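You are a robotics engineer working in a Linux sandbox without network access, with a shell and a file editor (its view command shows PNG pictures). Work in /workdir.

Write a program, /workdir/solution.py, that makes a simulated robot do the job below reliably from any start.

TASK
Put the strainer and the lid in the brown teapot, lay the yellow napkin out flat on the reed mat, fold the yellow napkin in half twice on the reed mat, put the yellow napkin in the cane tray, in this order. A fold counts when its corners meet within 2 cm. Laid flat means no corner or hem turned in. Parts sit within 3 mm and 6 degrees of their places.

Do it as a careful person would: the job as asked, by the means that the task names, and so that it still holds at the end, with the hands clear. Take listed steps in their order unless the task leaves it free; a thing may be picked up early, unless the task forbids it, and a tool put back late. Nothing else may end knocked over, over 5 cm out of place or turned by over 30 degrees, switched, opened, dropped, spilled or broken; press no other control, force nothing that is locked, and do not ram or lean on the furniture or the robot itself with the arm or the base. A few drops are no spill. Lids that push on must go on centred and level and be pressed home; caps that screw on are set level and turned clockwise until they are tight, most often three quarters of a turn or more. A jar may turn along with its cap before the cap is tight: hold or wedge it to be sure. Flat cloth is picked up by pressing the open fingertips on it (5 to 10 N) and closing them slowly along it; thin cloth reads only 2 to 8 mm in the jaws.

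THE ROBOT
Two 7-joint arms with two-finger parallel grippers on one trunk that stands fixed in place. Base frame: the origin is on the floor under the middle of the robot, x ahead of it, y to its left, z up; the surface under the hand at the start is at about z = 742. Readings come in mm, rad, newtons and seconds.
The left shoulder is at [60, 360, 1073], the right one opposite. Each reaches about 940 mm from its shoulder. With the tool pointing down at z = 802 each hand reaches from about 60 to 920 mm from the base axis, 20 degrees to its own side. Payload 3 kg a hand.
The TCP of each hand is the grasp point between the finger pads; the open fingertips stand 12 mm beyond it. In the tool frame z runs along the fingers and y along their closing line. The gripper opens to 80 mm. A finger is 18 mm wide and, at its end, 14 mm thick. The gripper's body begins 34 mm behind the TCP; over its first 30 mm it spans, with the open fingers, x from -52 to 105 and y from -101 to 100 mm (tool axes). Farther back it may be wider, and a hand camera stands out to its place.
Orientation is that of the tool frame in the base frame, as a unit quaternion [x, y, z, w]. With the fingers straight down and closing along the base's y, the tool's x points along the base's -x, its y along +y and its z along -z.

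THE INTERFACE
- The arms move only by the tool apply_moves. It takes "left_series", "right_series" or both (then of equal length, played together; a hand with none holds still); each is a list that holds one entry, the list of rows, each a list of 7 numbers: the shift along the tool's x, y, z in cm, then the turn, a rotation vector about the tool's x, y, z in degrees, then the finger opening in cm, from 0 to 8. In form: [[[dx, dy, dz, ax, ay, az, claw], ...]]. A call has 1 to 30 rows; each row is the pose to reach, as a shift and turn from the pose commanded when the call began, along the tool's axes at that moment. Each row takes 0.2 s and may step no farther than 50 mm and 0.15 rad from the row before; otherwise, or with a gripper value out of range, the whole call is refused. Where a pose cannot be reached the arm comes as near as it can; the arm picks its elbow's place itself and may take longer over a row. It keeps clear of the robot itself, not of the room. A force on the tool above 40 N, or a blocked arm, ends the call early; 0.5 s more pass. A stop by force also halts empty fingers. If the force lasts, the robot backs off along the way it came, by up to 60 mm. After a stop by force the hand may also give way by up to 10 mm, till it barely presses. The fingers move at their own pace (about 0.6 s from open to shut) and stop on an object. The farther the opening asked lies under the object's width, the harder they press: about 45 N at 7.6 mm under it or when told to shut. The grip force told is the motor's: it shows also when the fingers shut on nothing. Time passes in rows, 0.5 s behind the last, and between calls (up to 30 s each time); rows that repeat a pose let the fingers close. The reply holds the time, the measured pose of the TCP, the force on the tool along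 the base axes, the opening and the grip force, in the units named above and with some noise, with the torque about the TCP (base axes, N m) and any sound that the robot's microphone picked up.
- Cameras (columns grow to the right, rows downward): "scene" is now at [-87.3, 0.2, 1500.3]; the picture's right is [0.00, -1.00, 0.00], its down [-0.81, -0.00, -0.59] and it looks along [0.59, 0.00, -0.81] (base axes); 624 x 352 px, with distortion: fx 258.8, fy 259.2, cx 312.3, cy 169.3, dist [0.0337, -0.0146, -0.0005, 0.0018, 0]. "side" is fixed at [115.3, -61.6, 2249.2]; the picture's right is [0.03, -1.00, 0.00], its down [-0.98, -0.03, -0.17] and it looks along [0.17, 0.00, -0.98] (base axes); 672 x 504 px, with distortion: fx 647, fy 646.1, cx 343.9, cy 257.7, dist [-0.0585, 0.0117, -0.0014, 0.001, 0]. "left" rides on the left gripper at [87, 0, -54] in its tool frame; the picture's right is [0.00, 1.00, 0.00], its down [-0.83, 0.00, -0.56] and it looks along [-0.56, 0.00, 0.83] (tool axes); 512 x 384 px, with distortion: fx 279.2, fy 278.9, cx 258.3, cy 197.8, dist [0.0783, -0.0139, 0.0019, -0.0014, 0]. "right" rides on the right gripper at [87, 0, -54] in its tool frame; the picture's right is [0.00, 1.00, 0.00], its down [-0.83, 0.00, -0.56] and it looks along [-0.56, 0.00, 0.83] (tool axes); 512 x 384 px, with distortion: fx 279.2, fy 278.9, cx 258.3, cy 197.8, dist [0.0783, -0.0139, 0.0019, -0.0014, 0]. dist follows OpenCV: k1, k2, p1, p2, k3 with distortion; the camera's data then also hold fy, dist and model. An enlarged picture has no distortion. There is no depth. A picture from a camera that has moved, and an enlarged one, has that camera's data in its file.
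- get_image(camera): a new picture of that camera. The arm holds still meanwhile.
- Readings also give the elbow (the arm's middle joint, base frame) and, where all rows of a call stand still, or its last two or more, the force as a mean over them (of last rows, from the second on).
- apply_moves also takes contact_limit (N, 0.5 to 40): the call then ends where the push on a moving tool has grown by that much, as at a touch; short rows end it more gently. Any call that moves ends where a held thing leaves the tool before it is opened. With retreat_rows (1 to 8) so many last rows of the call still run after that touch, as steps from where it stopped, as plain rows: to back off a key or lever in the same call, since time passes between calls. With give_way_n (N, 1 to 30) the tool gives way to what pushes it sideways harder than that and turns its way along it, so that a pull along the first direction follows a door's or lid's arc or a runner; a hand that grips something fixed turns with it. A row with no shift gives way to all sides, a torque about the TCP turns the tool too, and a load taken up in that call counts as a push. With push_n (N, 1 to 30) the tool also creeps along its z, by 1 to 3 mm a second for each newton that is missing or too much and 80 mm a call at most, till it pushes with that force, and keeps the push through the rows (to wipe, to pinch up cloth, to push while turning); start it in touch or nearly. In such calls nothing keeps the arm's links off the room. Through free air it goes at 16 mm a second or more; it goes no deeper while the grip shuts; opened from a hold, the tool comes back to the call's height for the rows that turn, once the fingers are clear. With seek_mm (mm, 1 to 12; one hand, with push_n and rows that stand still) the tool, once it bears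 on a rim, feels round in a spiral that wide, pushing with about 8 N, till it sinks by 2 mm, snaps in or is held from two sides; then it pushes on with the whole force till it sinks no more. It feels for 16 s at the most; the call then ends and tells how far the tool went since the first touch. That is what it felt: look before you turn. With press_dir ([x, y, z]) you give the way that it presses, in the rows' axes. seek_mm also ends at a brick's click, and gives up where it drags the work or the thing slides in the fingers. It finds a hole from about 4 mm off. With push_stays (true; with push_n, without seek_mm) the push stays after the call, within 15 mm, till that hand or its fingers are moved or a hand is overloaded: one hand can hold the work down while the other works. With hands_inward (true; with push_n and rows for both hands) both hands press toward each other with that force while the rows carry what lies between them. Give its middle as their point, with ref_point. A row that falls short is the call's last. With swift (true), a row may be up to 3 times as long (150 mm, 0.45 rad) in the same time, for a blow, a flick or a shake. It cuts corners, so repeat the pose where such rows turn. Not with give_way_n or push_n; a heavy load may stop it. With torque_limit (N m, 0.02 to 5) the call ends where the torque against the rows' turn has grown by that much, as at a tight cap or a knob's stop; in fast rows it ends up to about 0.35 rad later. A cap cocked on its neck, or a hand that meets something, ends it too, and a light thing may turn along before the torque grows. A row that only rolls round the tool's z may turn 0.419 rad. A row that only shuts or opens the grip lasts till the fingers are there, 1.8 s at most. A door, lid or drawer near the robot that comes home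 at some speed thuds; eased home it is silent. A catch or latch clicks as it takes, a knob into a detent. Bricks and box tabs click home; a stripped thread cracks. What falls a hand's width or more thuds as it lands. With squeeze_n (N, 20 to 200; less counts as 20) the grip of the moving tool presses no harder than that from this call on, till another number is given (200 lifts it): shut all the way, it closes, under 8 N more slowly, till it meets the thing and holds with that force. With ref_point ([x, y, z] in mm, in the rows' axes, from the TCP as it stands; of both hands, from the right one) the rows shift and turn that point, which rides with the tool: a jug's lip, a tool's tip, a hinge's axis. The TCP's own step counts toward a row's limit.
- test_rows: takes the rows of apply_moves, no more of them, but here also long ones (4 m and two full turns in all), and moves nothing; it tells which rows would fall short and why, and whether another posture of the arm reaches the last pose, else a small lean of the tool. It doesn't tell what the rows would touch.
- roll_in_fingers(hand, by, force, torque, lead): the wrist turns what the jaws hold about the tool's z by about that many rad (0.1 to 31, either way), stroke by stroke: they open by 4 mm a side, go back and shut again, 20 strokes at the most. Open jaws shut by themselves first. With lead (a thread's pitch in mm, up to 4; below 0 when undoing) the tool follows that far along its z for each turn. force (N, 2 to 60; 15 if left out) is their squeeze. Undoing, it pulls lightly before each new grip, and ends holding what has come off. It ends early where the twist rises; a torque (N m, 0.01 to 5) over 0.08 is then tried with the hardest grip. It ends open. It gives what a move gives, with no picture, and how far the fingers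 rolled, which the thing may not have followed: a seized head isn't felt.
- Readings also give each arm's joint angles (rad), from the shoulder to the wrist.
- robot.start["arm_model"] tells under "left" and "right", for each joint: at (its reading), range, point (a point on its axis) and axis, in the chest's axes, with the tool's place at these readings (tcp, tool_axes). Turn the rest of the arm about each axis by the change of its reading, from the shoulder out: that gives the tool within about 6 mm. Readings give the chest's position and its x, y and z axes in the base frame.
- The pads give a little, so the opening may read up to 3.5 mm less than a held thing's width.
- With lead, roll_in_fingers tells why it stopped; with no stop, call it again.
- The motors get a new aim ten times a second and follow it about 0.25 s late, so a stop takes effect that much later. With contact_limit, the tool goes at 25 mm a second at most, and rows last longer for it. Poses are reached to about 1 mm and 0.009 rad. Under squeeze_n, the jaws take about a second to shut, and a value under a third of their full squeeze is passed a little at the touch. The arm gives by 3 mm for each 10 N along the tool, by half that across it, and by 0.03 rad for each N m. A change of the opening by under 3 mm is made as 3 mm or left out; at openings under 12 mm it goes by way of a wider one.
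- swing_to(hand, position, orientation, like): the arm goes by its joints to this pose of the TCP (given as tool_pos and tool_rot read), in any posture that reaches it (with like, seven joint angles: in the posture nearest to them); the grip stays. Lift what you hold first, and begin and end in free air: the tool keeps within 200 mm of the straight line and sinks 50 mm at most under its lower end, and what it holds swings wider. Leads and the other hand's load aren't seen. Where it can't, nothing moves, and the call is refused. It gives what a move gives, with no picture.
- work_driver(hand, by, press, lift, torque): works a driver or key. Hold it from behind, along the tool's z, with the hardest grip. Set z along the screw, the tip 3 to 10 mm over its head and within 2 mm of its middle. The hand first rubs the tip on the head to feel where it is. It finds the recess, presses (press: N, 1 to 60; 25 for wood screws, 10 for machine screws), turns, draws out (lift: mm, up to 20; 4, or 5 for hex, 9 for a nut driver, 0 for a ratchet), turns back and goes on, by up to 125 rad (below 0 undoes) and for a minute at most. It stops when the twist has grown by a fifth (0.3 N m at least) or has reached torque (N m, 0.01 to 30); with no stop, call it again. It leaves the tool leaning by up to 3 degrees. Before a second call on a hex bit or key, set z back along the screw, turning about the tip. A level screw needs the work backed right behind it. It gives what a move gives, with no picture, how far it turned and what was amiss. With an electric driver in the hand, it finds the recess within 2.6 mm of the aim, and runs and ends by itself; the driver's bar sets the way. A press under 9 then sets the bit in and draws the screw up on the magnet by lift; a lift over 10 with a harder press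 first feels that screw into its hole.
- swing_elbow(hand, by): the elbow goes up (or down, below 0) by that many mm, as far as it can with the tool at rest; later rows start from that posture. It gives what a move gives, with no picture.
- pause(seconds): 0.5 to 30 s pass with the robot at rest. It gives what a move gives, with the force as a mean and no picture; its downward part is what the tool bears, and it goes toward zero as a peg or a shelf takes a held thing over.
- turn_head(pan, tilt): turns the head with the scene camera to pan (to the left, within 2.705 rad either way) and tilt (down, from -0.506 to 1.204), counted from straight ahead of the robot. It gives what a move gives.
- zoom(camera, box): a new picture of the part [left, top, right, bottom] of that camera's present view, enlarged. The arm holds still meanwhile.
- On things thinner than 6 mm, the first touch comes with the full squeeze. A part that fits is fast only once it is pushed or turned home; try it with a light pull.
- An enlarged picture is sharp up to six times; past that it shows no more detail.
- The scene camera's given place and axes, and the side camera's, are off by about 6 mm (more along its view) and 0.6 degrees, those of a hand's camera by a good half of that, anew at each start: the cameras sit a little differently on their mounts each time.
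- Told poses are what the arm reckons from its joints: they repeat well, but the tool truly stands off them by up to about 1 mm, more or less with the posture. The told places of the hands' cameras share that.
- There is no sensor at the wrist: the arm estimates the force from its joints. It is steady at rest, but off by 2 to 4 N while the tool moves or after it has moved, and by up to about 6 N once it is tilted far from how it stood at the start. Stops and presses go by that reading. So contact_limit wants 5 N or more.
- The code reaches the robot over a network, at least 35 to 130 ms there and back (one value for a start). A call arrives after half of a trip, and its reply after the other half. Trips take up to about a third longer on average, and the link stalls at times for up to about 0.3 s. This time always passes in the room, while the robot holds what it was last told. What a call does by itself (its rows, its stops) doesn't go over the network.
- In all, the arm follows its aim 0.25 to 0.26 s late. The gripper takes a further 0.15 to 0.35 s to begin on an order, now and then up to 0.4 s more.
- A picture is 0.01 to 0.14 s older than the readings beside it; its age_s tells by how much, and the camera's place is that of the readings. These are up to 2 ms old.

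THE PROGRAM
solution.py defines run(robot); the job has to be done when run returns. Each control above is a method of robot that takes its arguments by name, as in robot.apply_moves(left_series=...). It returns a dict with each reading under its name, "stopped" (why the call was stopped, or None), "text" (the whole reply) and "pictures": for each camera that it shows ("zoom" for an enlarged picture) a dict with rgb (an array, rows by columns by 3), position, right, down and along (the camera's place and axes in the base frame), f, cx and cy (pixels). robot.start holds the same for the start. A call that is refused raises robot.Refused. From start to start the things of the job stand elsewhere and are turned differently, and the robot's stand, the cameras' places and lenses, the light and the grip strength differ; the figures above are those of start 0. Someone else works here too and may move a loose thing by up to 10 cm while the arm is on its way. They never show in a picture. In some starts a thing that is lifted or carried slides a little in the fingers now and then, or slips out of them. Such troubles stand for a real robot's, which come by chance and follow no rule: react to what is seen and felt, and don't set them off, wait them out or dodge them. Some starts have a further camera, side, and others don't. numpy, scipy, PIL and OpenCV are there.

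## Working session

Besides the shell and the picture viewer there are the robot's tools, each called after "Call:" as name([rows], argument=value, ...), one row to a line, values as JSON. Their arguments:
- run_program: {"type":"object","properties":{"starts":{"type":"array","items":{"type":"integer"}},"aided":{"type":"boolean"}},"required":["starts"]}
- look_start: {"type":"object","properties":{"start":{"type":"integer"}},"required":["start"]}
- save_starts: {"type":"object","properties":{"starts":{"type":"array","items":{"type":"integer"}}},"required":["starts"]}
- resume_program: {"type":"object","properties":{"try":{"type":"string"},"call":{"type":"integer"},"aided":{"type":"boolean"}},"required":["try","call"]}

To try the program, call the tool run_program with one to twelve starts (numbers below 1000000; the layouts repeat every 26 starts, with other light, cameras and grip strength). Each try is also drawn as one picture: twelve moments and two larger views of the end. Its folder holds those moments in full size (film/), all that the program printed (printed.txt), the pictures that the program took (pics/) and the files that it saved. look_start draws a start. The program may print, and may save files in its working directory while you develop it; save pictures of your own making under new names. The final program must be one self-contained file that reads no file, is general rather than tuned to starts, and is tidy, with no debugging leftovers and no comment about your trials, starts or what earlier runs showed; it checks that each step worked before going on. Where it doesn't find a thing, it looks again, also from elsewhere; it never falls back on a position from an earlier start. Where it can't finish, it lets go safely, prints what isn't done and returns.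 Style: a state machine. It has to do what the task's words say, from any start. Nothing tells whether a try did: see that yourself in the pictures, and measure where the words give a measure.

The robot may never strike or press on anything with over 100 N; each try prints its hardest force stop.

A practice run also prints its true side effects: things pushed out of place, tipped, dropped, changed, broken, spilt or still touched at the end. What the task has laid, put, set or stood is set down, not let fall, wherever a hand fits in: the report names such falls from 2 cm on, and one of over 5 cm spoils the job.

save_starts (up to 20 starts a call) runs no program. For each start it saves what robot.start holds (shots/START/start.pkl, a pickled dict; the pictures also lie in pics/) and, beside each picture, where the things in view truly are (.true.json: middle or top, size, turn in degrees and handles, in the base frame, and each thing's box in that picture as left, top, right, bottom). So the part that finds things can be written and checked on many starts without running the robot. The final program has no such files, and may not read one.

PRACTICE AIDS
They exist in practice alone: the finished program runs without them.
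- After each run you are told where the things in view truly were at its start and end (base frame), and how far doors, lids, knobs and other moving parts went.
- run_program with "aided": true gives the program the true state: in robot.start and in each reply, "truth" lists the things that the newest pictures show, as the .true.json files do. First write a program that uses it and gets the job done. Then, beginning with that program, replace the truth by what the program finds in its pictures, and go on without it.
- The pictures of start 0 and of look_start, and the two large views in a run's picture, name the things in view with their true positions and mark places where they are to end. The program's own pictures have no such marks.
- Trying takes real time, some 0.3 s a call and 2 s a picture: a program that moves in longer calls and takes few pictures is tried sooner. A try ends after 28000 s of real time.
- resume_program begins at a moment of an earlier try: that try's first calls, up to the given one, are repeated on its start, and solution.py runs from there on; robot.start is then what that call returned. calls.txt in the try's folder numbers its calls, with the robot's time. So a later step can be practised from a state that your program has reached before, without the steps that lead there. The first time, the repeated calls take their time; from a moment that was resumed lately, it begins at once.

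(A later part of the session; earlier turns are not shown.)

```bash
cd /workdir/dev; cat p_head.py p_core.py p_eyes.py
```

```text
"""Puts the strainer and the lid in the teapot, lays the napkin out flat, folds it twice and stows it in the tray.

Lengths are in mm and angles in degrees, in the robot's base frame. Job at the end of the file is the state machine.
"""
import copy
from collections import Counter, namedtuple
from itertools import product

import cv2
import numpy as np
from scipy.ndimage import gaussian_filter1d, maximum_filter1d, median_filter
from scipy.optimize import least_squares
from scipy.spatial.transform import Rotation

HANDS = ("left", "right")
SIDE = {"left": 1.0, "right": -1.0}
UP = np.array([0.0, 0.0, 1.0])
FINGERS_DOWN = np.diag([-1.0, 1.0, -1.0])
FINGERTIP = 12.0          # mm from the TCP to the end of the fingers
FINGER_WIDTH = 18.0
WRIST_BACK, WRIST_SIDE = 207.0, 88.0
ARM_SPAN = 702.0          # shoulder to wrist, a little short of the stretched arm
SAFE_HEIGHT = 890.0       # the fingers pass over everything on the table

# A stop on a hand's way. None keeps a value; step is the length of a row in mm.
To = namedtuple("To", "position rotation claw step", defaults=(None, None, None, 45.0))


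# ---------------------------------------------------------------- geometry

def unit(v):
    v = np.asarray(v, float)
    return v / max(np.linalg.norm(v), 1e-9)


def dist(a, b):
    return float(np.linalg.norm(np.asarray(a, float) - np.asarray(b, float)))


def heading(v):
    return float(np.degrees(np.arctan2(v[1], v[0])))


def along(degrees):
    return np.array([np.cos(np.radians(degrees)), np.sin(np.radians(degrees))])


def wrap(degrees):
    return (degrees + 180.0) % 360.0 - 180.0


def across(v):
    """The plane vector turned a quarter to the left."""
    return np.array([-v[1], v[0]], float)


def at(xy, z):
    return np.array([xy[0], xy[1], z], float)


def turn(axis, degrees):
    return Rotation.from_rotvec(unit(axis) * np.radians(degrees)).as_matrix()


def tool(yaw, tilt=0.0):
    """Fingers down, the camera behind them as seen along yaw; tilt swings the fingers toward yaw."""
    return turn(UP, yaw) @ turn([0, -1, 0], tilt) @ FINGERS_DOWN


def fingertip_drop(rotation, claw):
    """How far the lowest edge of the fingertips lies under the TCP."""
    return float(np.abs(rotation[2]) @ [FINGER_WIDTH / 2, claw / 2 + 7, FINGERTIP])


def other(hand):
    return HANDS[hand == "left"]


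def yaw_of(rotation):
    q = Rotation.from_matrix(rotation @ FINGERS_DOWN).as_quat()
    return wrap(2 * np.degrees(np.arctan2(q[2], q[3])))


# ---------------------------------------------------------------- arms

class Arms:
    """Moves the two hands through poses given in the base frame."""

    def __init__(self, robot):
        self.robot = robot
        self.reading = dict(robot.start)
        self.aim = {h: self.pose(h) for h in HANDS}
        self.claw = {h: min(self.opening(h), 80.0) if self.grip(h) < 3 else 0.0 for h in HANDS}
        chest = np.array(robot.start["chest position"])
        self.shoulder = {h: chest + robot.start["arm_model"][h]["point"][0] for h in HANDS}

    def pose(self, hand):
        return (np.array(self.reading[hand + "_tool_pos"], float),
                Rotation.from_quat(self.reading[hand + "_tool_rot"]).as_matrix())

    def opening(self, hand):
        return self.reading[hand + "_opening"]

    def grip(self, hand):
        return self.reading[hand + "_grasp_force"]

    def force(self, hand):
        return np.array(self.reading[hand + "_ft_force"], float)

    def call(self, name, **arguments):
        reply = getattr(self.robot, name)(**arguments)
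        self.reading.update(reply)
        return reply

    def bearing(self, hand, point):
        return heading(np.asarray(point)[:2] - self.shoulder[hand][:2])

    def spare(self, hand, position, rotation):
        """How many mm of reach the arm has left at this pose."""
        axis = rotation[:, 2]
        d = position - WRIST_BACK * axis - self.shoulder[hand]
        lengthwise = d @ axis
        return ARM_SPAN - np.hypot(lengthwise, np.linalg.norm(d - lengthwise * axis) - WRIST_SIDE)

    def leaned(self, hand, position, rotation, stretch=0.0):
        """The rotation, with the fingers swung outward as far as it takes to reach the position."""
        hinge = at(-across(along(self.bearing(hand, position))), 0)
        options = [turn(hinge, a) @ rotation for a in range(0, 61, 3)]
        spare = [self.spare(hand, position, r) + stretch for r in options]
        return next((r for r, s in zip(options, spare) if s >= 0), options[int(np.argmax(spare))])

    def roll(self, hand, position, yaw):
        """How far the wrist is rolled from the middle of its range."""
        return wrap(yaw - self.bearing(hand, position) + 45 * SIDE[hand])

    def rows(self, hand, poses):
        p0, r0 = self.aim[hand]
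        return [[float(v) for v in (*(r0.T @ (p - p0) / 10),
                                    *Rotation.from_matrix(r0.T @ r).as_rotvec(degrees=True), claw / 10)]
                for p, r, claw in poses]

    def unwound(self, hand, position, rotation):
        """A pose as six numbers that blend without taking the wrist through its end stop."""
        yaw = yaw_of(rotation)
        lean = Rotation.from_matrix(turn(UP, -yaw) @ rotation @ FINGERS_DOWN).as_rotvec(degrees=True)
        yaw = self.roll(hand, position, yaw) + self.bearing(hand, position) - 45 * SIDE[hand]
        return np.r_[position, yaw, lean[:2]]

    def trace(self, ways):
        """Cuts the ways of the hands into rows of equal number."""
        now = {h: To(*self.aim[h], self.claw[h]) for h in ways}
        poses = {h: [] for h in ways}
        for k in range(max(map(len, ways.values()))):
            ends, count = {}, 1
            for h, way in ways.items():
                goal = To(*(old if new is None else new for old, new in zip(now[h], way[min(k, len(way) - 1)])))
                ends[h] = self.unwound(h, *now[h][:2]), self.unwound(h, *goal[:2])
                change = ends[h][1] - ends[h][0]
                count = max(count, int(np.ceil(np.linalg.norm(change[:3]) / goal.step)),
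                            int(np.ceil((abs(change[3]) + np.linalg.norm(change[4:])) / 8.4)))
                now[h] = goal
            for h in ways:
                for v in np.linspace(*ends[h], count + 1)[1:]:
                    lean = Rotation.from_rotvec([v[4], v[5], 0], degrees=True).as_matrix()
                    poses[h].append((v[:3], turn(UP, v[3]) @ lean @ FINGERS_DOWN, now[h].claw))
        return poses

    def move(self, ways, rest=0, lead=False, **options):
        """Plays the ways together. True if every hand got to the end of its way.

        The fingers answer later than the arm; with lead they get their orders a row early.
        """
        poses = {h: p + p[-1:] * rest for h, p in self.trace(ways).items()}
        if lead:
            poses = {h: [(*now[:2], then[2]) for now, then in zip(p, p[1:] + p[-1:])] for h, p in poses.items()}
        for first in range(0, len(next(iter(poses.values()))), 30):
            part = {h: p[first:first + 30] for h, p in poses.items()}
            reply = self.call("apply_moves", **{h + "_series": [self.rows(h, p)] for h, p in part.items()}, **options)
            arrived = not reply["stopped"]
            for h, p in part.items():
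                position, rotation, self.claw[h] = p[-1]
                off = dist(self.pose(h)[0], position) > 12 or \
                    Rotation.from_matrix(rotation.T @ self.pose(h)[1]).magnitude() > 0.06
                self.aim[h] = self.pose(h) if reply["stopped"] or off else (position, rotation)
                arrived &= not off
            if not arrived:
                return False
        return True

    def clear(self, ways):
        """True if the hands can go these ways without falling short."""
        series = {}
        for h, poses in self.trace(ways).items():
            picked = np.linspace(len(poses) - 1, 0, min(len(poses), 30)).round().astype(int)[::-1]
            series[h + "_series"] = [self.rows(h, [poses[k] for k in picked])]
        try:
            return not any("fall short" in key for key in self.robot.test_rows(**series))
        except self.robot.Refused:
            return False

    def swing(self, hand, position, rotation, **options):
        try:
            self.call("swing_to", hand=hand, position=position.tolist(),
                      orientation=Rotation.from_matrix(rotation).as_quat().tolist(), **options)
        except self.robot.Refused:
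            return False
        self.aim[hand] = self.pose(hand)
        return True

    def unwind(self, hand):
        """Brings a twisted upper arm back into the plane of the arm, with the tool left where it is."""
        joints = [float(j) for j in self.reading[hand + "_joint angles"]]
        if abs(joints[2]) > 0.55 and self.aim[hand][0][2] > SAFE_HEIGHT + 30:
            joints[0] = -SIDE[hand] * float(np.radians(self.bearing(hand, self.aim[hand][0])))
            joints[2] = joints[4] = 0.0
            self.swing(hand, *self.aim[hand], like=joints)

    def travel(self, goals):
        """Lifts the hands off the work and apart, and takes them to their goals in free air."""
        gap = (self.aim["left"][0] - self.aim["right"][0])[:2]
        apart = at(unit(gap), 0) * max(340 - np.linalg.norm(gap), 0) / 2
        goals = {h: goal._replace(rotation=self.aim[h][1]) if goal.rotation is None else goal for h, goal in goals.items()}
        ways = {h: [To(self.raised(h, 790), step=30), To(self.raised(h, SAFE_HEIGHT) + SIDE[h] * apart), goal]
                for h, goal in goals.items()}
        arrived = self.move(ways, rest=1)
        for hand in sorted(goals, key=lambda h: -SIDE[h] * goals[h].position[1]):
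            self.unwind(hand)
            if not (arrived or self.move({hand: [To(self.raised(hand, SAFE_HEIGHT + 50)), goals[hand]]}, rest=1)):
                self.swing(hand, *goals[hand][:2])
        return all(dist(self.aim[h][0], goal.position) < 10 for h, goal in goals.items())

    def settle(self, hand):
        """Takes up what the hand is off its aim."""
        self.move({hand: [To(2 * self.aim[hand][0] - self.pose(hand)[0])]})

    def shifted(self, hand, by):
        return self.aim[hand][0] + np.asarray(by, float)

    def raised(self, hand, z):
        """Straight above the hand, no lower than z."""
        return at(self.aim[hand][0], max(self.aim[hand][0][2], z))


# ---------------------------------------------------------------- cameras

class View:
    """A picture with its camera."""

    def __init__(self, picture, gain=1.0):
        self.rgb = np.ascontiguousarray(picture["rgb"] * gain, np.float32)
        self.position = np.array(picture["position"], float)
        self.axes = np.array([picture[k] for k in ("right", "down", "along")], float)
        self.focal = np.array([picture["f"], picture.get("fy", picture["f"])], float)
        self.centre = np.array([picture["cx"], picture["cy"]], float)
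        self.distortion = np.array(picture.get("dist", np.zeros(5)), float)
        self.size = np.array(self.rgb.shape[1::-1], float)

    def remounted(self, error):
        """The same view from a camera that is shifted (mm) and turned (degrees) along its own axes."""
        view = copy.copy(self)
        view.position = self.position + error[:3] @ self.axes
        view.axes = Rotation.from_rotvec(error[3:], degrees=True).as_matrix() @ self.axes
        return view

    def pixels(self, points):
        local = (np.asarray(points, float) - self.position) @ self.axes.T
        depth = np.maximum(local[..., 2], 1e-3)
        x, y = np.clip(local[..., 0] / depth, -2, 2), np.clip(local[..., 1] / depth, -2, 2)
        k1, k2, p1, p2, k3 = self.distortion
        r = np.minimum(x * x + y * y, 3.0)
        gain = 1 + r * (k1 + r * (k2 + r * k3))
        return np.stack([x * gain + 2 * p1 * x * y + p2 * (r + 2 * x * x),
                         y * gain + 2 * p2 * x * y + p1 * (r + 2 * y * y)], -1) * self.focal + self.centre

    def rays(self, pixels):
        flat = (np.asarray(pixels, float).reshape(-1, 2) - self.centre) / self.focal
        flat = cv2.undistortPoints(flat[:, None], np.eye(3), self.distortion)[:, 0]
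        return np.c_[flat, np.ones(len(flat))] @ self.axes

    def on_plane(self, pixels, z):
        rays = self.rays(pixels)
        return self.position[:2] + rays[:, :2] * ((z - self.position[2]) / rays[:, 2])[:, None]


class Plan:
    """A view drawn onto a level plane: rows run along the base's x, columns along its y."""

    def __init__(self, view, middle, half, z, scale=1.0):
        self.origin = np.asarray(middle, float)[:2] - half
        self.scale = scale
        count = np.ceil(2 * np.broadcast_to(half, 2) / scale).astype(int)
        grid = np.stack(np.meshgrid(np.arange(count[0]), np.arange(count[1]), indexing="ij"), -1)
        self.grid = self.origin + grid * scale
        uv = view.pixels(np.dstack([self.grid, np.full(count, z)])).astype(np.float32)
        self.seen = ((uv > 1) & (uv < view.size - 2)).all(-1)
        self.rgb = cv2.remap(view.rgb, uv[..., 0], uv[..., 1], cv2.INTER_LINEAR)

    def points(self, pixels):
        return self.origin + np.asarray(pixels, float)[..., ::-1] * self.scale

    def pixels(self, points):
        return ((np.asarray(points, float)[..., :2] - self.origin) / self.scale)[..., ::-1]


# ---------------------------------------------------------------- the table and what stands on it

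TABLE_Z, MAT_Z, TRAY_Z, TRAY_RIM_Z = 740.0, 742.0, 745.0, 760.0
MAT_HALF = 220.0
TRAY_SIZE = np.array([360.0, 220.0])
MAT = rectangle(np.full(2, 2 * MAT_HALF), blueness)
TRAY = rectangle(TRAY_SIZE, blueness)

# A round thing shows an edge this high over its foot, and is brown or not at the probe's radius.
Round = namedtuple("Round", "edge height probe brown")
MOUTH = Round(circle(26.2, brightness), 77.0, 30.0, True)
SEATED_LID = Round(circle(30.3, darkness), 9.0, 21.0, True)
KNOB = Round(circle(6.0, not_brown), 33.0, 14.0, True)
# A part is gripped this high over its foot, from this opening to this width; seated, its foot is at this z.
Part = namedtuple("Part", "name look height grip claw width seat")
STRAINER = Part("strainer", Round(circle(23.0, brightness), 55.0, 26.0, False), 57.0, 53.0, 80.0, 57.8, 780.0)
LID = Part("lid", Round(circle(30.3, not_brown), 9.0, 21.0, True), 33.0, 30.5, 50.0, 17.0, 830.0)


def find_round(view, thing, near, half, floor, apart_from=None, least=0.45):
    """The foot of the round thing within half of near, or None; floor gives the height under a place."""
    plan = Plan(view, near, half + 36, floor(near) + thing.height, max(half / 220, 0.7))
    score = match(plan, thing.edge)
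    if apart_from is not None:
        score[np.linalg.norm(plan.grid - apart_from, axis=-1) < 70] = 0
    for _ in range(4):
        spot, matched = best_place(plan, score)
        score[np.linalg.norm(plan.grid - spot, axis=-1) < 15] = 0
        middle, fitted = fit_circle(view, thing.edge, at(spot, floor(spot) + thing.height), 0.1)
        ring = np.c_[middle[:2] + thing.probe * thing.edge.normals, np.full(len(thing.edge.normals), middle[2])]
        uv = np.clip(view.pixels(ring), 0, view.size - 1).astype(int)
        brown = np.percentile(not_brown(view.rgb[uv[:, 1], uv[:, 0]]), 30) < -0.2
        if (matched + fitted) / 2 > least and brown == thing.brown:
            return middle - thing.height * UP
    return None


class Eyes:
    """Takes the hand cameras over the table and corrects their pictures."""

    SIGHT_LINE = unit([-0.46, 0.0, 0.89])  # in the tool frame, through a part of the picture clear of the fingers

    def __init__(self, arms):
        self.arms = arms
        self.errors = {camera: np.zeros(6) for camera in (*HANDS, "scene")}
        self.gains = {camera: np.ones(3) for camera in self.errors}  # they make the mat look grey
        self.lens, self.mount = {}, {}
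        for hand in HANDS:
            position, rotation = arms.pose(hand)
            self.lens[hand] = lens = View(arms.robot.start["pictures"][hand])
            self.mount[hand] = (lens.position - position) @ rotation, lens.axes @ rotation

    def view(self, camera):
        picture = self.arms.call("get_image", camera=camera)["pictures"][camera]
        return View(picture, self.gains[camera]).remounted(self.errors[camera])

    def close_up(self, hand, middle, half):
        """An enlarged view of the square about the middle."""
        position, rotation = self.arms.pose(hand)
        lens = copy.copy(self.lens[hand])
        lens.position, lens.axes = position + rotation @ self.mount[hand][0], self.mount[hand][1] @ rotation.T
        uv = np.clip(lens.pixels(middle + half * np.array([[1, 1, 0], [1, -1, 0], [-1, 1, 0], [-1, -1, 0]])), 0, lens.size)
        if np.ptp(uv, axis=0).min() < 40:
            return self.view(hand)
        reply = self.arms.call("zoom", camera=hand, box=[int(v) for v in (*uv.min(0), *uv.max(0))])
        return View(reply["pictures"]["zoom"], self.gains[hand]).remounted(self.errors[hand])

    def station(self, hand, target, yaw, distance):
        """The pose from which the camera looks at the target as steeply as the arm allows."""
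        hinge = at(-across(along(self.arms.bearing(hand, target))), 0)
        stops = []
        for lean in sorted(range(-24, 49, 3), key=abs):
            rotation = turn(hinge, lean) @ tool(yaw, -27)
            stops.append(To(target - rotation @ (self.mount[hand][0] + distance * self.SIGHT_LINE), rotation, 80.0))
        return min(stops, key=lambda stop: max(abs(self.arms.spare(hand, *stop[:2]) - 125), 110))

    def parked(self, hand, clear_of):
        """A pose on the hand's own side, well away from that place."""
        return To(np.array([600.0, SIDE[hand] * max(440, SIDE[hand] * clear_of[1] + 430), 960.0]), tool(-30 * SIDE[hand]), 80.0)

    def go_over(self, target, hand=None, yaw=0.0, distance=430.0):
        """Brings a camera over the target and tells whose it is."""
        hand = hand or HANDS[int(target[1] < -30)]
        stop = self.station(hand, target, yaw, distance)
        self.arms.travel({hand: stop, other(hand): self.parked(other(hand), stop.position)})
        return hand


class Stuck(Exception):
    """The job cannot go on."""


class Table:
    """Where the mat, the tray and the teapot are."""

    def __init__(self, arms, eyes):
        self.arms, self.eyes = arms, eyes
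        self.mat = self.tray = self.pot = None
        self.tray_yaw = 0.0

    def find_mat(self):
        """Finds the mat, and by its edges and its colour sets the hand cameras right."""
        yaws = range(-12, 13, 3)
        for pan, tilt in ((None, None), (0.0, 0.85), (-0.4, 0.75), (0.4, 0.75)):
            if pan is not None:
                self.arms.travel({h: self.eyes.parked(h, [0, 250 * SIDE[h]]) for h in HANDS})
                self.arms.call("turn_head", pan=pan, tilt=tilt)
            middle, _, share = find_rectangle(self.eyes.view("scene"), MAT, at([650, 0], MAT_Z), np.array([550, 750]), yaws)
            if share < 0.55:
                continue
            views = [(h, self.eyes.view(self.eyes.go_over(middle, h, yaw)))
                     for h, yaw in (("right", 0), ("right", 90), ("left", -90), ("left", 0))]
            middle, yaw, _ = find_rectangle(views[0][1], MAT, middle, 320, yaws)
            self.mat, errors, share = calibrate(views, MAT, middle, yaw)
            if share > 0.8:
                self.eyes.errors.update(errors)
                for hand, view in views:
                    plan = Plan(view, self.mat, 200, MAT_Z, 4.0)
                    red, yellow = np.median(tint(plan.rgb[plan.seen]), 0)
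                    self.eyes.gains[hand] = np.exp([-red, 0.0, yellow])
                return
        raise Stuck("the reed mat was not found")

    def find_tray(self):
        """Finds the cane tray beside the mat, and the teapot by its mouth or by what is in it."""
        for shift, yaw in (((0, -350), 90), ((-30, -350), 0), ((-70, -480), 0)):
            near = at(self.mat + shift, TRAY_RIM_Z)
            view = self.eyes.view(self.eyes.go_over(near, "right", yaw))
            middle, self.tray_yaw, share = find_rectangle(view, TRAY, near, 330, range(-30, 31, 3))
            self.tray = middle[:2]
            pot = self.pot_in(view, self.tray, 300)
            self.pot = self.pot if pot is None else pot
            if share > 0.4 and self.pot is not None:
                return
        raise Stuck("the cane tray with the teapot was not found")

    def pot_in(self, view, near, half):
        for thing, z in ((STRAINER.look, STRAINER.seat), (MOUTH, TRAY_Z)):
            foot = find_round(view, thing, near, half, lambda _: z)
            if foot is not None:
                return foot[:2]
        return None

    def in_tray(self, points, margin=0.0):
        local = (np.asarray(points)[..., :2] - self.tray) @ turn(UP, self.tray_yaw)[:2, :2]
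        return (np.abs(local) < TRAY_SIZE / 2 + margin).all(-1)

    def on_mat(self, points, margin=0.0):
        return (np.abs(np.asarray(points)[..., :2] - self.mat) < MAT_HALF + margin).all(-1)

    def floor(self, spot):
        return MAT_Z if self.on_mat(spot, 8) else TRAY_Z if self.in_tray(spot) else TABLE_Z

    def has_room(self, position, rotation):
        """True if the gripper's body keeps clear of the table and the teapot."""
        lowest = position[2] + min(rotation[2] @ (x, y, -34) for x, wide in ((-52, 101), (52, 101), (100, 30)) for y in (-wide, wide))
        x, y, _ = (at(self.pot, position[2] + 34) - position) @ rotation
        return lowest > MAT_Z and np.hypot(max(-52 - x, x - 105, 0), max(abs(y) - 101, 0)) >= np.interp(lowest, (830, 850, 875), (98, 45, 0))

    def places(self, first):
        """Where to look for a thing: where it was last, then all over the table."""
        shifts = ((70, 340), (0, 0), (0, -350), (250, 300), (-100, 430), (250, -100))
        return ([] if first is None else [first[:2]]) + [self.mat + shift for shift in shifts]

    def napkin_in(self, view, near, half, scale=1.0):
        plan = Plan(view, near, half, self.floor(near) + 1, scale)
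        return Outline(plan, self.in_tray(plan.grid, 12))
```

```bash
cd /workdir/dev; cat p_cloth.py
```

```text
# ---------------------------------------------------------------- laying the napkin out

CLOTH = 1.5               # mm that one layer stands over the surface
MOST_TILT = 24.0          # beyond it the gripper's body would meet the table
PINCH = 44.0              # opening from which the fingers gather one layer
# Where and how a hand stands on the cloth; out points to the corner that it gathers, if any.
Grip = namedtuple("Grip", "spot yaw tilt claw out", defaults=(PINCH, np.zeros(2)))
# An end of a stretch of edge to hang the napkin by: a "corner", a "tip" or a point of a "hem".
End = namedtuple("End", "point kind")
# The two hands in a line through the middle, this far apart, with the fingers tilted toward each other
# (alike, or left and right); dip lowers the nearer finger of each.
Pair = namedtuple("Pair", "middle angle span tilt dip", defaults=(0.0,))


def moved(pair, by):
    return pair._replace(middle=pair.middle + by)


def blend(first, second, share):
    return Pair(*(a + share * (b - a) for a, b in zip(first, second)))


class ClothWork:
    """What the hands do with cloth."""

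    def see_napkin(self):
        for place in self.table.places(self.napkin_at):
            for _ in range(3):
                hand = self.eyes.go_over(at(place, MAT_Z))
                napkin = self.table.napkin_in(self.eyes.close_up(hand, at(place, MAT_Z), 250), place, 280)
                if not napkin.found:
                    break
                place = self.napkin_at = napkin.middle
                if napkin.whole:
                    return napkin
        raise Stuck("the napkin was not found")

    def work_place(self, room=42):
        """The part of the mat that both hands reach best, no farther than room from its middle."""
        return np.clip([560.0, 0.0], self.table.mat - (room, 0), self.table.mat + room)

    def tilt_to_reach(self, hand, spot, yaw, wanted=0):
        tilts = sorted(range(-40, 21, 2), key=lambda tilt: abs(tilt - wanted))
        return max(tilts, key=lambda tilt: min(self.arms.spare(hand, at(spot, 755), tool(yaw, tilt)), 0))

    def touch(self, grip, above=0.0):
        """The TCP with the fingertips that far above one layer of cloth."""
        return at(grip.spot, self.table.floor(grip.spot) + CLOTH + fingertip_drop(tool(grip.yaw, grip.tilt), 0) + above)

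    def approach(self, grips):
        """The ways from free air down to just above the cloth."""
        gap = grips["left"].spot - grips["right"].spot if len(grips) == 2 else np.zeros(2)
        apart = at(unit(gap), 0) * np.clip(340 - np.linalg.norm(gap), 0, 200) / 2
        ways = {}
        for hand, grip in grips.items():
            rotation, high = tool(grip.yaw, grip.tilt), self.touch(grip, 135) + SIDE[hand] * apart
            ways[hand] = [To(high, self.arms.leaned(hand, high, rotation), grip.claw),
                          To(self.touch(grip, 28), rotation), To(self.touch(grip, 4), step=12)]
        return ways

    def possible(self, ways):
        """True if the ways have room and the arms can go them."""
        return all(self.table.has_room(p, r) for poses in self.arms.trace(ways).values() for p, r, _ in poses) \
            and self.arms.clear(ways)

    def press(self, grips):
        """Presses the fingertips lightly on the cloth and tells at what heights they bear."""
        self.arms.move({h: [To(self.touch(grip, -2), step=3)] for h, grip in grips.items()})
        return {h: self.arms.pose(h)[0][2] for h in grips}

    def lift(self, ways, **options):
        """Slack cloth can feel as if it had left the fingers, so a stopped first lift is taken up again."""
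        return self.arms.move(ways, **options) or self.arms.move(ways, **options)

    def pinch(self, grips):
        """Gathers the top layer at the grips and lifts it a little. True if every hand has cloth."""
        arms = self.arms
        if not arms.move(self.approach(grips)):
            return False
        z = {h: bearing - 1.1 - 1.5 * min(self.misses, 2) for h, bearing in self.press(grips).items()}
        arms.move({h: [To(at(g.spot, z[h]), claw=0.0), To(at(g.spot - g.out * g.claw / 2, z[h]), step=12)] for h, g in grips.items()})
        arms.move({h: [To()] for h in grips})
        self.lift({h: [To(at(arms.aim[h][0], z[h] + 40), step=14)] for h in grips})
        self.misses = 0 if all(arms.opening(h) > 0.8 for h in grips) else self.misses + 1
        return not self.misses

    def put_down(self, hands):
        """Lowers whatever cloth the hands have and lets it go."""
        arms = self.arms
        hands = [h for h in hands if arms.claw[h] == 0]
        if hands:
            spots = {h: arms.aim[h][0][:2] for h in hands}
            arms.move({h: [To(at(p, self.table.floor(p) + 26 + 14 * self.table.in_tray(p, 30)), step=35)] for h, p in spots.items()})
            arms.move({h: [To(claw=PINCH), To()] for h in hands})
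            self.napkin_at = np.mean(list(spots.values()), 0)

    def stop(self, hand, spot, rotation, above, claw, step):
        """A stop with the fingertips that far above what the cloth lies on."""
        z = self.table.floor(spot) + above
        rotation = self.arms.leaned(hand, at(spot, z + FINGERTIP), rotation, 8)
        return To(at(spot - FINGERTIP * rotation[:2, 2], z + fingertip_drop(rotation, claw)), rotation, float(claw), step)

    def pair_stop(self, pair, above, claw=0.0, step=35.0):
        stops = {}
        for hand, least in zip(HANDS, np.broadcast_to(pair.tilt, 2)):
            spot, yaw = pair.middle + SIDE[hand] * along(pair.angle) * pair.span / 2, pair.angle + 90 + 90 * SIDE[hand]
            tilt = max(np.arange(least, MOST_TILT + 1, 2), key=lambda t: min(self.arms.spare(hand, at(spot, 755), tool(yaw, t)), -8))
            stops[hand] = self.stop(hand, spot, turn(at(along(pair.angle), 0), -pair.dip) @ tool(yaw, tilt), above, claw, step)
        return stops

    def pair_approach(self, pair, claw):
        """The stops from free air down to just above the cloth."""
        return [self.pair_stop(pair._replace(span=340), 125, claw, 45), self.pair_stop(pair, 80, claw, 45),
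                self.pair_stop(pair, 32, claw), self.pair_stop(pair, 6, claw, 14)]

    @staticmethod
    def joined(stops):
        return {hand: [stop[hand] for stop in stops] for hand in HANDS}

    def slide_ways(self, middle, angle, by, turn_by, step):
        """The ways to slide the napkin under both hands, pressed on it about that middle; None if there are none."""
        for span, tilt in ((215, 0), (175, 8), (135, 14)):
            pair = Pair(middle + along(angle) * (215 - span) / 2 * (turn_by == 0), angle, span, tilt)
            end = pair._replace(middle=pair.middle + by, angle=angle + turn_by)
            pairs = [blend(pair, end, share) for share in np.linspace(0, 1, 3 + int(abs(turn_by) / 15))]
            stops = self.pair_approach(pair, 14.0) + [self.pair_stop(pair, -0.4, 14.0, 3)]
            stops += [self.pair_stop(p, -0.4, 14.0, step) for p in pairs[1:]] + [self.pair_stop(pairs[-1], 30, 14.0, 15)]
            if self.possible(self.joined(stops)):
                return self.joined(stops)
        return None

    def slide(self, middle, angle, by, turn_by=0.0, step=14.0):
        ways = self.slide_ways(middle, angle, by, turn_by, step)
        if ways is None or not self.arms.move(ways):
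            return False
        self.napkin_at = self.napkin_at + by
        return True


class SpreadStates(ClothWork):
    """The napkin is hung by one point or by a stretch of its edge and drawn out onto the mat."""

    def spread(self):
        self.undo("lay the napkin out flat")
        self.napkin = self.see_napkin()
        return self.smooth if self.napkin.area > 0.84 * NAPKIN ** 2 else self.choose_hanging

    def choose_hanging(self):
        self.count("spreading the napkin", 30)
        napkin = self.napkin
        self.cures[:] = 0
        self.stalls = 0 if napkin.area > self.widest + 2500 else self.stalls + 1
        self.widest = max(self.widest, napkin.area)
        if self.held and self.stalls < 4 or napkin.area > 0.45 * NAPKIN ** 2 and self.stalls == 0:
            for _, first, second in sorted(self.stretches(napkin), key=lambda found: -found[0])[:7]:
                for grips, ways, ends in self.lay_plans(napkin, first, second):
                    if self.possible({h: way + ways[h] for h, way in self.approach(grips).items()}):
                        self.plan = grips, ways, ends
                        return self.lay
        self.stalls, self.widest = 0, 0.0
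        return self.drag

    def drag(self):
        """Hangs the napkin by one corner and draws it out lengthwise, so that further corners show."""
        arms, napkin, table = self.arms, self.napkin, self.table
        corners = [c for c in napkin.corners if c.checked > 0.04 and not self.was_held(c.tip)]
        tips = sorted(napkin.edge[napkin.tips()], key=lambda p: -dist(p, napkin.middle) + self.chance.normal(0, 12))
        spots = [(c.tip, c.inward) for c in sorted(corners, key=lambda c: -c.checked)] + [(p, napkin.inward(p)) for p in tips]
        for tip, inward in spots:
            spot = tip + (28 + 12 * min(self.misses, 3)) * inward
            hand = HANDS[int(arms.spare("left", at(spot, 755), tool(0)) < -30)]
            start = np.array([min(self.work_place()[0], 600), max(table.mat[1] - 150, -230 if hand == "left" else -500)])
            path = [at(start + (0, y), z) for y, z in ((0, 1140), (110, 1070), (260, 900), (370, 790), (430, 761))]
            yaw, last = min(((heading(inward) + 90 + k, k) for k in (0, 180)), key=lambda y: max(
                abs(arms.roll(hand, spot, y[0])), abs(arms.roll(hand, path[0], y[1])), abs(arms.roll(hand, path[-1], y[1]))))
            grip = Grip(spot, yaw, self.tilt_to_reach(hand, spot, yaw))
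            if not table.has_room(self.touch(grip), tool(yaw, grip.tilt)):
                continue
            aside = self.eyes.parked(other(hand), max((spot, path[0], path[-1]), key=lambda p: -SIDE[hand] * p[1]))
            arms.travel({hand: self.approach({hand: grip})[hand][0], other(hand): aside})
            way = [To(p, arms.leaned(hand, p, tool(y))) for p, y in zip([at(spot, 980)] + path, [yaw] + 5 * [last])]
            laid = self.pinch({hand: grip}) and arms.move({hand: way[:2]}, rest=2) and arms.move({hand: way[2:]})
            self.put_down([hand])
            if laid:
                self.napkin_at, self.held = start + (0, 240), [start + (0, 440)]
            return self.spread
        raise Stuck("the napkin lies where no hand can take it")

    def was_held(self, point):
        return any(dist(point, held) < 60 for held in self.held)

    def stretches(self, napkin):
        """Stretches of edge to hang the napkin by, with the cloth to their left, as (merit, end, end)."""
        edge, count, hems = napkin.edge, len(napkin.edge), napkin.hems()
        corners = [c for c in napkin.corners if c.checked > 0.045]
        ends = [End(c.tip, "corner") for c in corners]
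        ends += [End(p, "tip") for p in edge[napkin.tips()] if all(dist(p, c.tip) > 30 for c in corners)]
        pairs = [(a, b) for a in ends for b in ends if 185 < dist(a.point, b.point) < 335]
        for corner in corners:
            for leg, order in zip(corner.legs, (1, -1)):
                if len(leg) > 140:
                    pairs.append((End(corner.tip, "corner"), End(leg[np.clip(len(leg) - 30, 130, 235)], "hem"))[::order])
        for a, b in pairs:
            length, off = dist(a.point, b.point), (edge - a.point) @ across(unit(b.point - a.point))
            i, j = (np.linalg.norm(edge - end.point, axis=1).argmin() for end in (a, b))
            between = (i + np.arange((j - i) % count)) % count
            if off[between].min() < -28 or off.max() < 70 or len(between) > 1.5 * length:
                continue
            held = sum(self.was_held(end.point) for end in (a, b))
            merit = 170 * hems[between].mean() + sum({"corner": 55, "hem": 35, "tip": 0}[end.kind] for end in (a, b))
            merit += -0.45 * abs(length - 285) + off.min().clip(-60) + 0.1 * off.max() + (0, 10, -200)[held]
            yield merit + self.chance.normal(0, 1 + 18 * self.stalls), a, b

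    def lay_plans(self, napkin, first, second):
        """The ways to take this stretch with both hands and lay it, the handiest first."""
        direction = unit(second.point - first.point)
        inward, spots = across(direction), []
        for end, toward in ((first, direction), (second, -direction)):
            spots.append((end.point + {"corner": 21 * (toward + inward), "hem": 16 * inward,
                                       "tip": 24 * napkin.inward(end.point)}[end.kind], end.kind, -unit(toward + inward)))
        options = []
        for left, right in (spots, spots[::-1]):
            angle = 90 + wrap(heading(left[0] - right[0]) - 90)
            far = np.sign(inward @ along(angle - 90))
            for wanted in (0, 14) if dist(left[0], right[0]) > 200 else (14, 20):
                grips = {}
                for hand, (spot, kind, out) in zip(HANDS, (left, right)):
                    yaw = angle - 90 - SIDE[hand] * (90 + 45 * far * (kind != "hem"))
                    grips[hand] = Grip(spot, yaw, self.tilt_to_reach(hand, spot, yaw, wanted), PINCH, out * (kind == "corner"))
                if abs(angle - 90) < 112:
                    options.append((abs(angle - 90) + wanted, grips, far, wanted))
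        for _, grips, far, wanted in sorted(options, key=lambda option: option[0]):
            yield (grips, *self.lay_ways(grips, far, wanted))

    def lay_ways(self, grips, far, tilt):
        """From the grips up to the hang and down onto the mat; far tells on which side the cloth trails."""
        left, right = (grips[h].spot - grips[h].out * PINCH / 2 for h in HANDS)
        angle, span, place = 90 + wrap(heading(left - right) - 90), dist(left, right), self.work_place()
        depth = 35.0 if any(g.out.any() for g in grips.values()) else 18.0
        hang, x_end = MAT_Z + NAPKIN - depth, place[0] - far * (NAPKIN / 2 - depth)
        x_start = np.clip(place[0] + 220 * far, 310, 810)
        turns = np.linspace([*(left + right) / 2, MAT_Z + 160, angle], [x_start, place[1], MAT_Z + 345, 90], 5)
        stops = [(v[:3], v[3], 49.0) for v in turns] + [(np.array([x, place[1], z]), 90, step) for x, z, step in (
            (x_start, hang + 22, 20), (x_start - 90 * far, hang - 40, 38), (x_end + 110 * far, MAT_Z + 90, 38),
            (x_end + 40 * far, MAT_Z + 30, 38))]
        ways, ends = {}, {}
        for hand, grip in grips.items():
            yaw, spot = grip.yaw - angle + 90, np.array([x_end, place[1] + SIDE[hand] * span / 2])
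            ends[hand] = end = Grip(spot, yaw, self.tilt_to_reach(hand, spot, yaw, tilt), PINCH, turn(UP, 90 - angle)[:2, :2] @ grip.out)
            points = [(middle + SIDE[hand] * at(along(a), 0) * span / 2, a, step) for middle, a, step in stops]
            ways[hand] = [To(p, self.arms.leaned(hand, p, tool(a - 90 + yaw, tilt)), step=step) for p, a, step in points]
            ways[hand].append(To(self.touch(end, 3), tool(yaw, end.tilt), step=15))
        return ways, ends

    def lay(self):
        arms, (grips, ways, ends) = self.arms, self.plan
        self.held = [grip.spot for grip in grips.values()]
        if not (self.pinch(grips) and arms.move(ways)):
            self.put_down(HANDS)
            return self.spread
        z = self.press(ends)
        arms.move({h: [To(at(g.spot, z[h] - (0.8 if g.out.any() else -3)), claw=PINCH + 8),
                       To(at(g.spot + g.out * (PINCH / 2 + 4), z[h] - (0.8 if g.out.any() else -3)), step=9)] for h, g in ends.items()})
        self.napkin_at, self.held = self.work_place(), [g.spot + 30 * g.out for g in ends.values()]
        return self.spread

    def smooth(self):
        """Works on the worst corner or hem until the napkin lies flat, square and well within the mat."""
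        self.count("smoothing the napkin", 50)
        flaws, leeway = self.napkin.flaws(), self.tries["smoothing the napkin"] / 6
        excess = np.array([flaw.size for flaw in flaws]) - 1.5 * self.cures - leeway
        self.quad, self.worst = np.array([flaw.point for flaw in flaws[::2]]), int(excess.argmax())
        self.flaw = flaws[self.worst]
        astray = not self.table.on_mat(self.quad, 2 * leeway - 2).all() or dist(self.quad.mean(0), self.work_place()) > 70
        slack = self.slackest()[0] - 1.5 * self.tries["drawing the napkin taut"]
        if self.tries["smoothing the napkin"] % 13 == 0 and max(excess.max(), slack) > 3:
            return self.lay_again
        if slack > 18 and not astray:
            return self.tauten if self.tries["drawing the napkin taut"] < 2 else self.lay_again
        if excess.max() > 0:
            cures = (self.iron, self.comb) if self.flaw.size < 5 + 4 * (self.worst % 2) else (self.comb, self.iron)
            cure = (*cures, *cures, self.lay_again)[self.cures[self.worst]]
            return self.centre if astray and cure == self.iron else cure
        if astray:
            return self.centre
        if slack > 0:
            return self.tauten
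        self.done("lay the napkin out flat")
        return self.fold_once

    def slackest(self):
        """By how many mm the side or diagonal that is most amiss is too short, and the corners at its ends."""
        quad = self.quad
        sides = [(NAPKIN - 6 - dist(quad[k], quad[k - 1]), [k, k - 1]) for k in range(4)]
        diagonals = [((dist(*quad[1 - k::2]) - dist(*quad[k::2])) / 2 - 3, [k + 2, k]) for k in range(2)]
        return max(sides + diagonals)

    def tauten(self):
        """Draws those two corners apart, a little too far, since the cloth springs back."""
        self.count("drawing the napkin taut", 20)
        slack, ends = self.slackest()
        spots = [corner + 40 * unit(self.quad.mean(0) - corner) for corner in self.quad[ends]]
        for left, right in sorted((spots, spots[::-1]), key=lambda hands: hands[1][1] - hands[0][1]):
            pair = Pair((left + right) / 2, 90 + wrap(heading(left - right) - 90), dist(left, right), 0)
            wide = pair._replace(span=pair.span + slack + 13)
            ways = self.joined(self.pair_approach(pair, 14.0) + [self.pair_stop(p, -1, 14.0, 3) for p in (pair, wide)]
                               + [self.pair_stop(wide, 30, 14.0, 10)])
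            if self.possible(ways):
                self.arms.move(ways)
                break
        return self.spread

    def lay_again(self):
        """Has the napkin hung by the corners that lie well."""
        self.held, self.stalls, self.widest = [self.flaw.point] * 2, 0, 0.0
        del self.tries["drawing the napkin taut"]
        return self.choose_hanging

    def crosswise(self):
        """The heading of the line from the napkin's right side to its left."""
        return heading(self.quad[2:].sum(0) - self.quad[:2].sum(0))

    def centre(self):
        """Draws the napkin by its leading end to where it is worked on."""
        middle, angle = self.quad.mean(0), self.crosswise()
        by, forward = self.work_place() - middle, along(angle - 90)
        lead = 85 * forward * (unit(by) @ forward)
        drawn = abs(90 - angle) > 10 and self.slide(middle + lead, angle, by + turn(UP, 90 - angle)[:2, :2] @ lead - lead, 90 - angle) \
            or self.slide(middle + lead, angle, by) or self.slide(middle, 90.0, by)
        return self.spread if drawn else self.lay_again

    def comb(self):
        """Slides the flawed end past the mat's edge, to be drawn back over it, which opens what is tucked under."""
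        flaw, middle, angle = self.flaw, self.quad.mean(0), self.crosswise()
        sign = np.sign(flaw.outward[0])
        edge = self.table.mat[0] + sign * (MAT_HALF + 36 + 2 * np.clip(flaw.size, 0, 34))
        by = np.array([edge - flaw.point[0], self.work_place()[1] - middle[1]])
        if abs(flaw.outward[0]) < 0.4 or not self.slide(middle + 25 * sign * along(angle - 90), angle, by, step=25):
            return self.turn_round
        self.quad = self.quad + by
        self.cures[self.worst] += 1
        self.arms.travel({h: To(self.arms.raised(h, SAFE_HEIGHT)) for h in HANDS})
        return self.centre

    def turn_round(self):
        """Turns the napkin a quarter, so that the flaw comes to the near end."""
        middle, quarter = self.quad.mean(0), int(np.sign(self.flaw.outward[1]))
        by = 90 * quarter + 90 - self.crosswise()
        if self.flaw.outward[0] > -0.4 and any(
                self.slide(middle, angle - by / 2, self.work_place() - middle, by) for angle in (90, 105, 75)):
            self.cures = np.roll(self.cures, 2 * quarter)
        else:
            self.cures[self.worst] += 1
        return self.spread

    def iron(self):
        """One hand holds the napkin down while the other strokes the flaw outward."""
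        arms, (point, direction, _) = self.arms, self.flaw
        start = point - direction * min(2 * dist(point, self.napkin.nearest(point)) + 55, 130)
        end, angle = point + 18 * direction, heading(direction)
        inward = unit(self.napkin.middle - start - 60 * direction)
        for hand, distance in product(HANDS[::1 if direction[1] > 0 else -1], (175, 200) if self.worst % 2 else (185, 230, 270)):
            anchor = start + distance * inward
            grips = {hand: Grip(start, angle + 180, min(self.tilt_to_reach(hand, p, angle + 180) for p in (start, end)), 0.0),
                     other(hand): Grip(anchor, angle, self.tilt_to_reach(other(hand), anchor, angle))}
            ways = self.approach(grips)
            finish = {hand: [To(self.touch(grips[hand]._replace(spot=end)))], other(hand): []}
            if self.possible({h: ways[h] + finish[h] for h in HANDS}):
                if arms.move(ways):
                    z = self.press(grips)[hand] + (1.1 if self.cures[self.worst] < 2 else 0.3)
                    arms.move({other(hand): [To(self.touch(grips[other(hand)], -4.5))],
                               hand: [To(at(start, z + 1)), To(at(start, z)), To(at(end, z), step=14), To(at(end, z + 25), claw=14.0)]})
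                break
        self.cures[self.worst] += 1
        return self.spread
```

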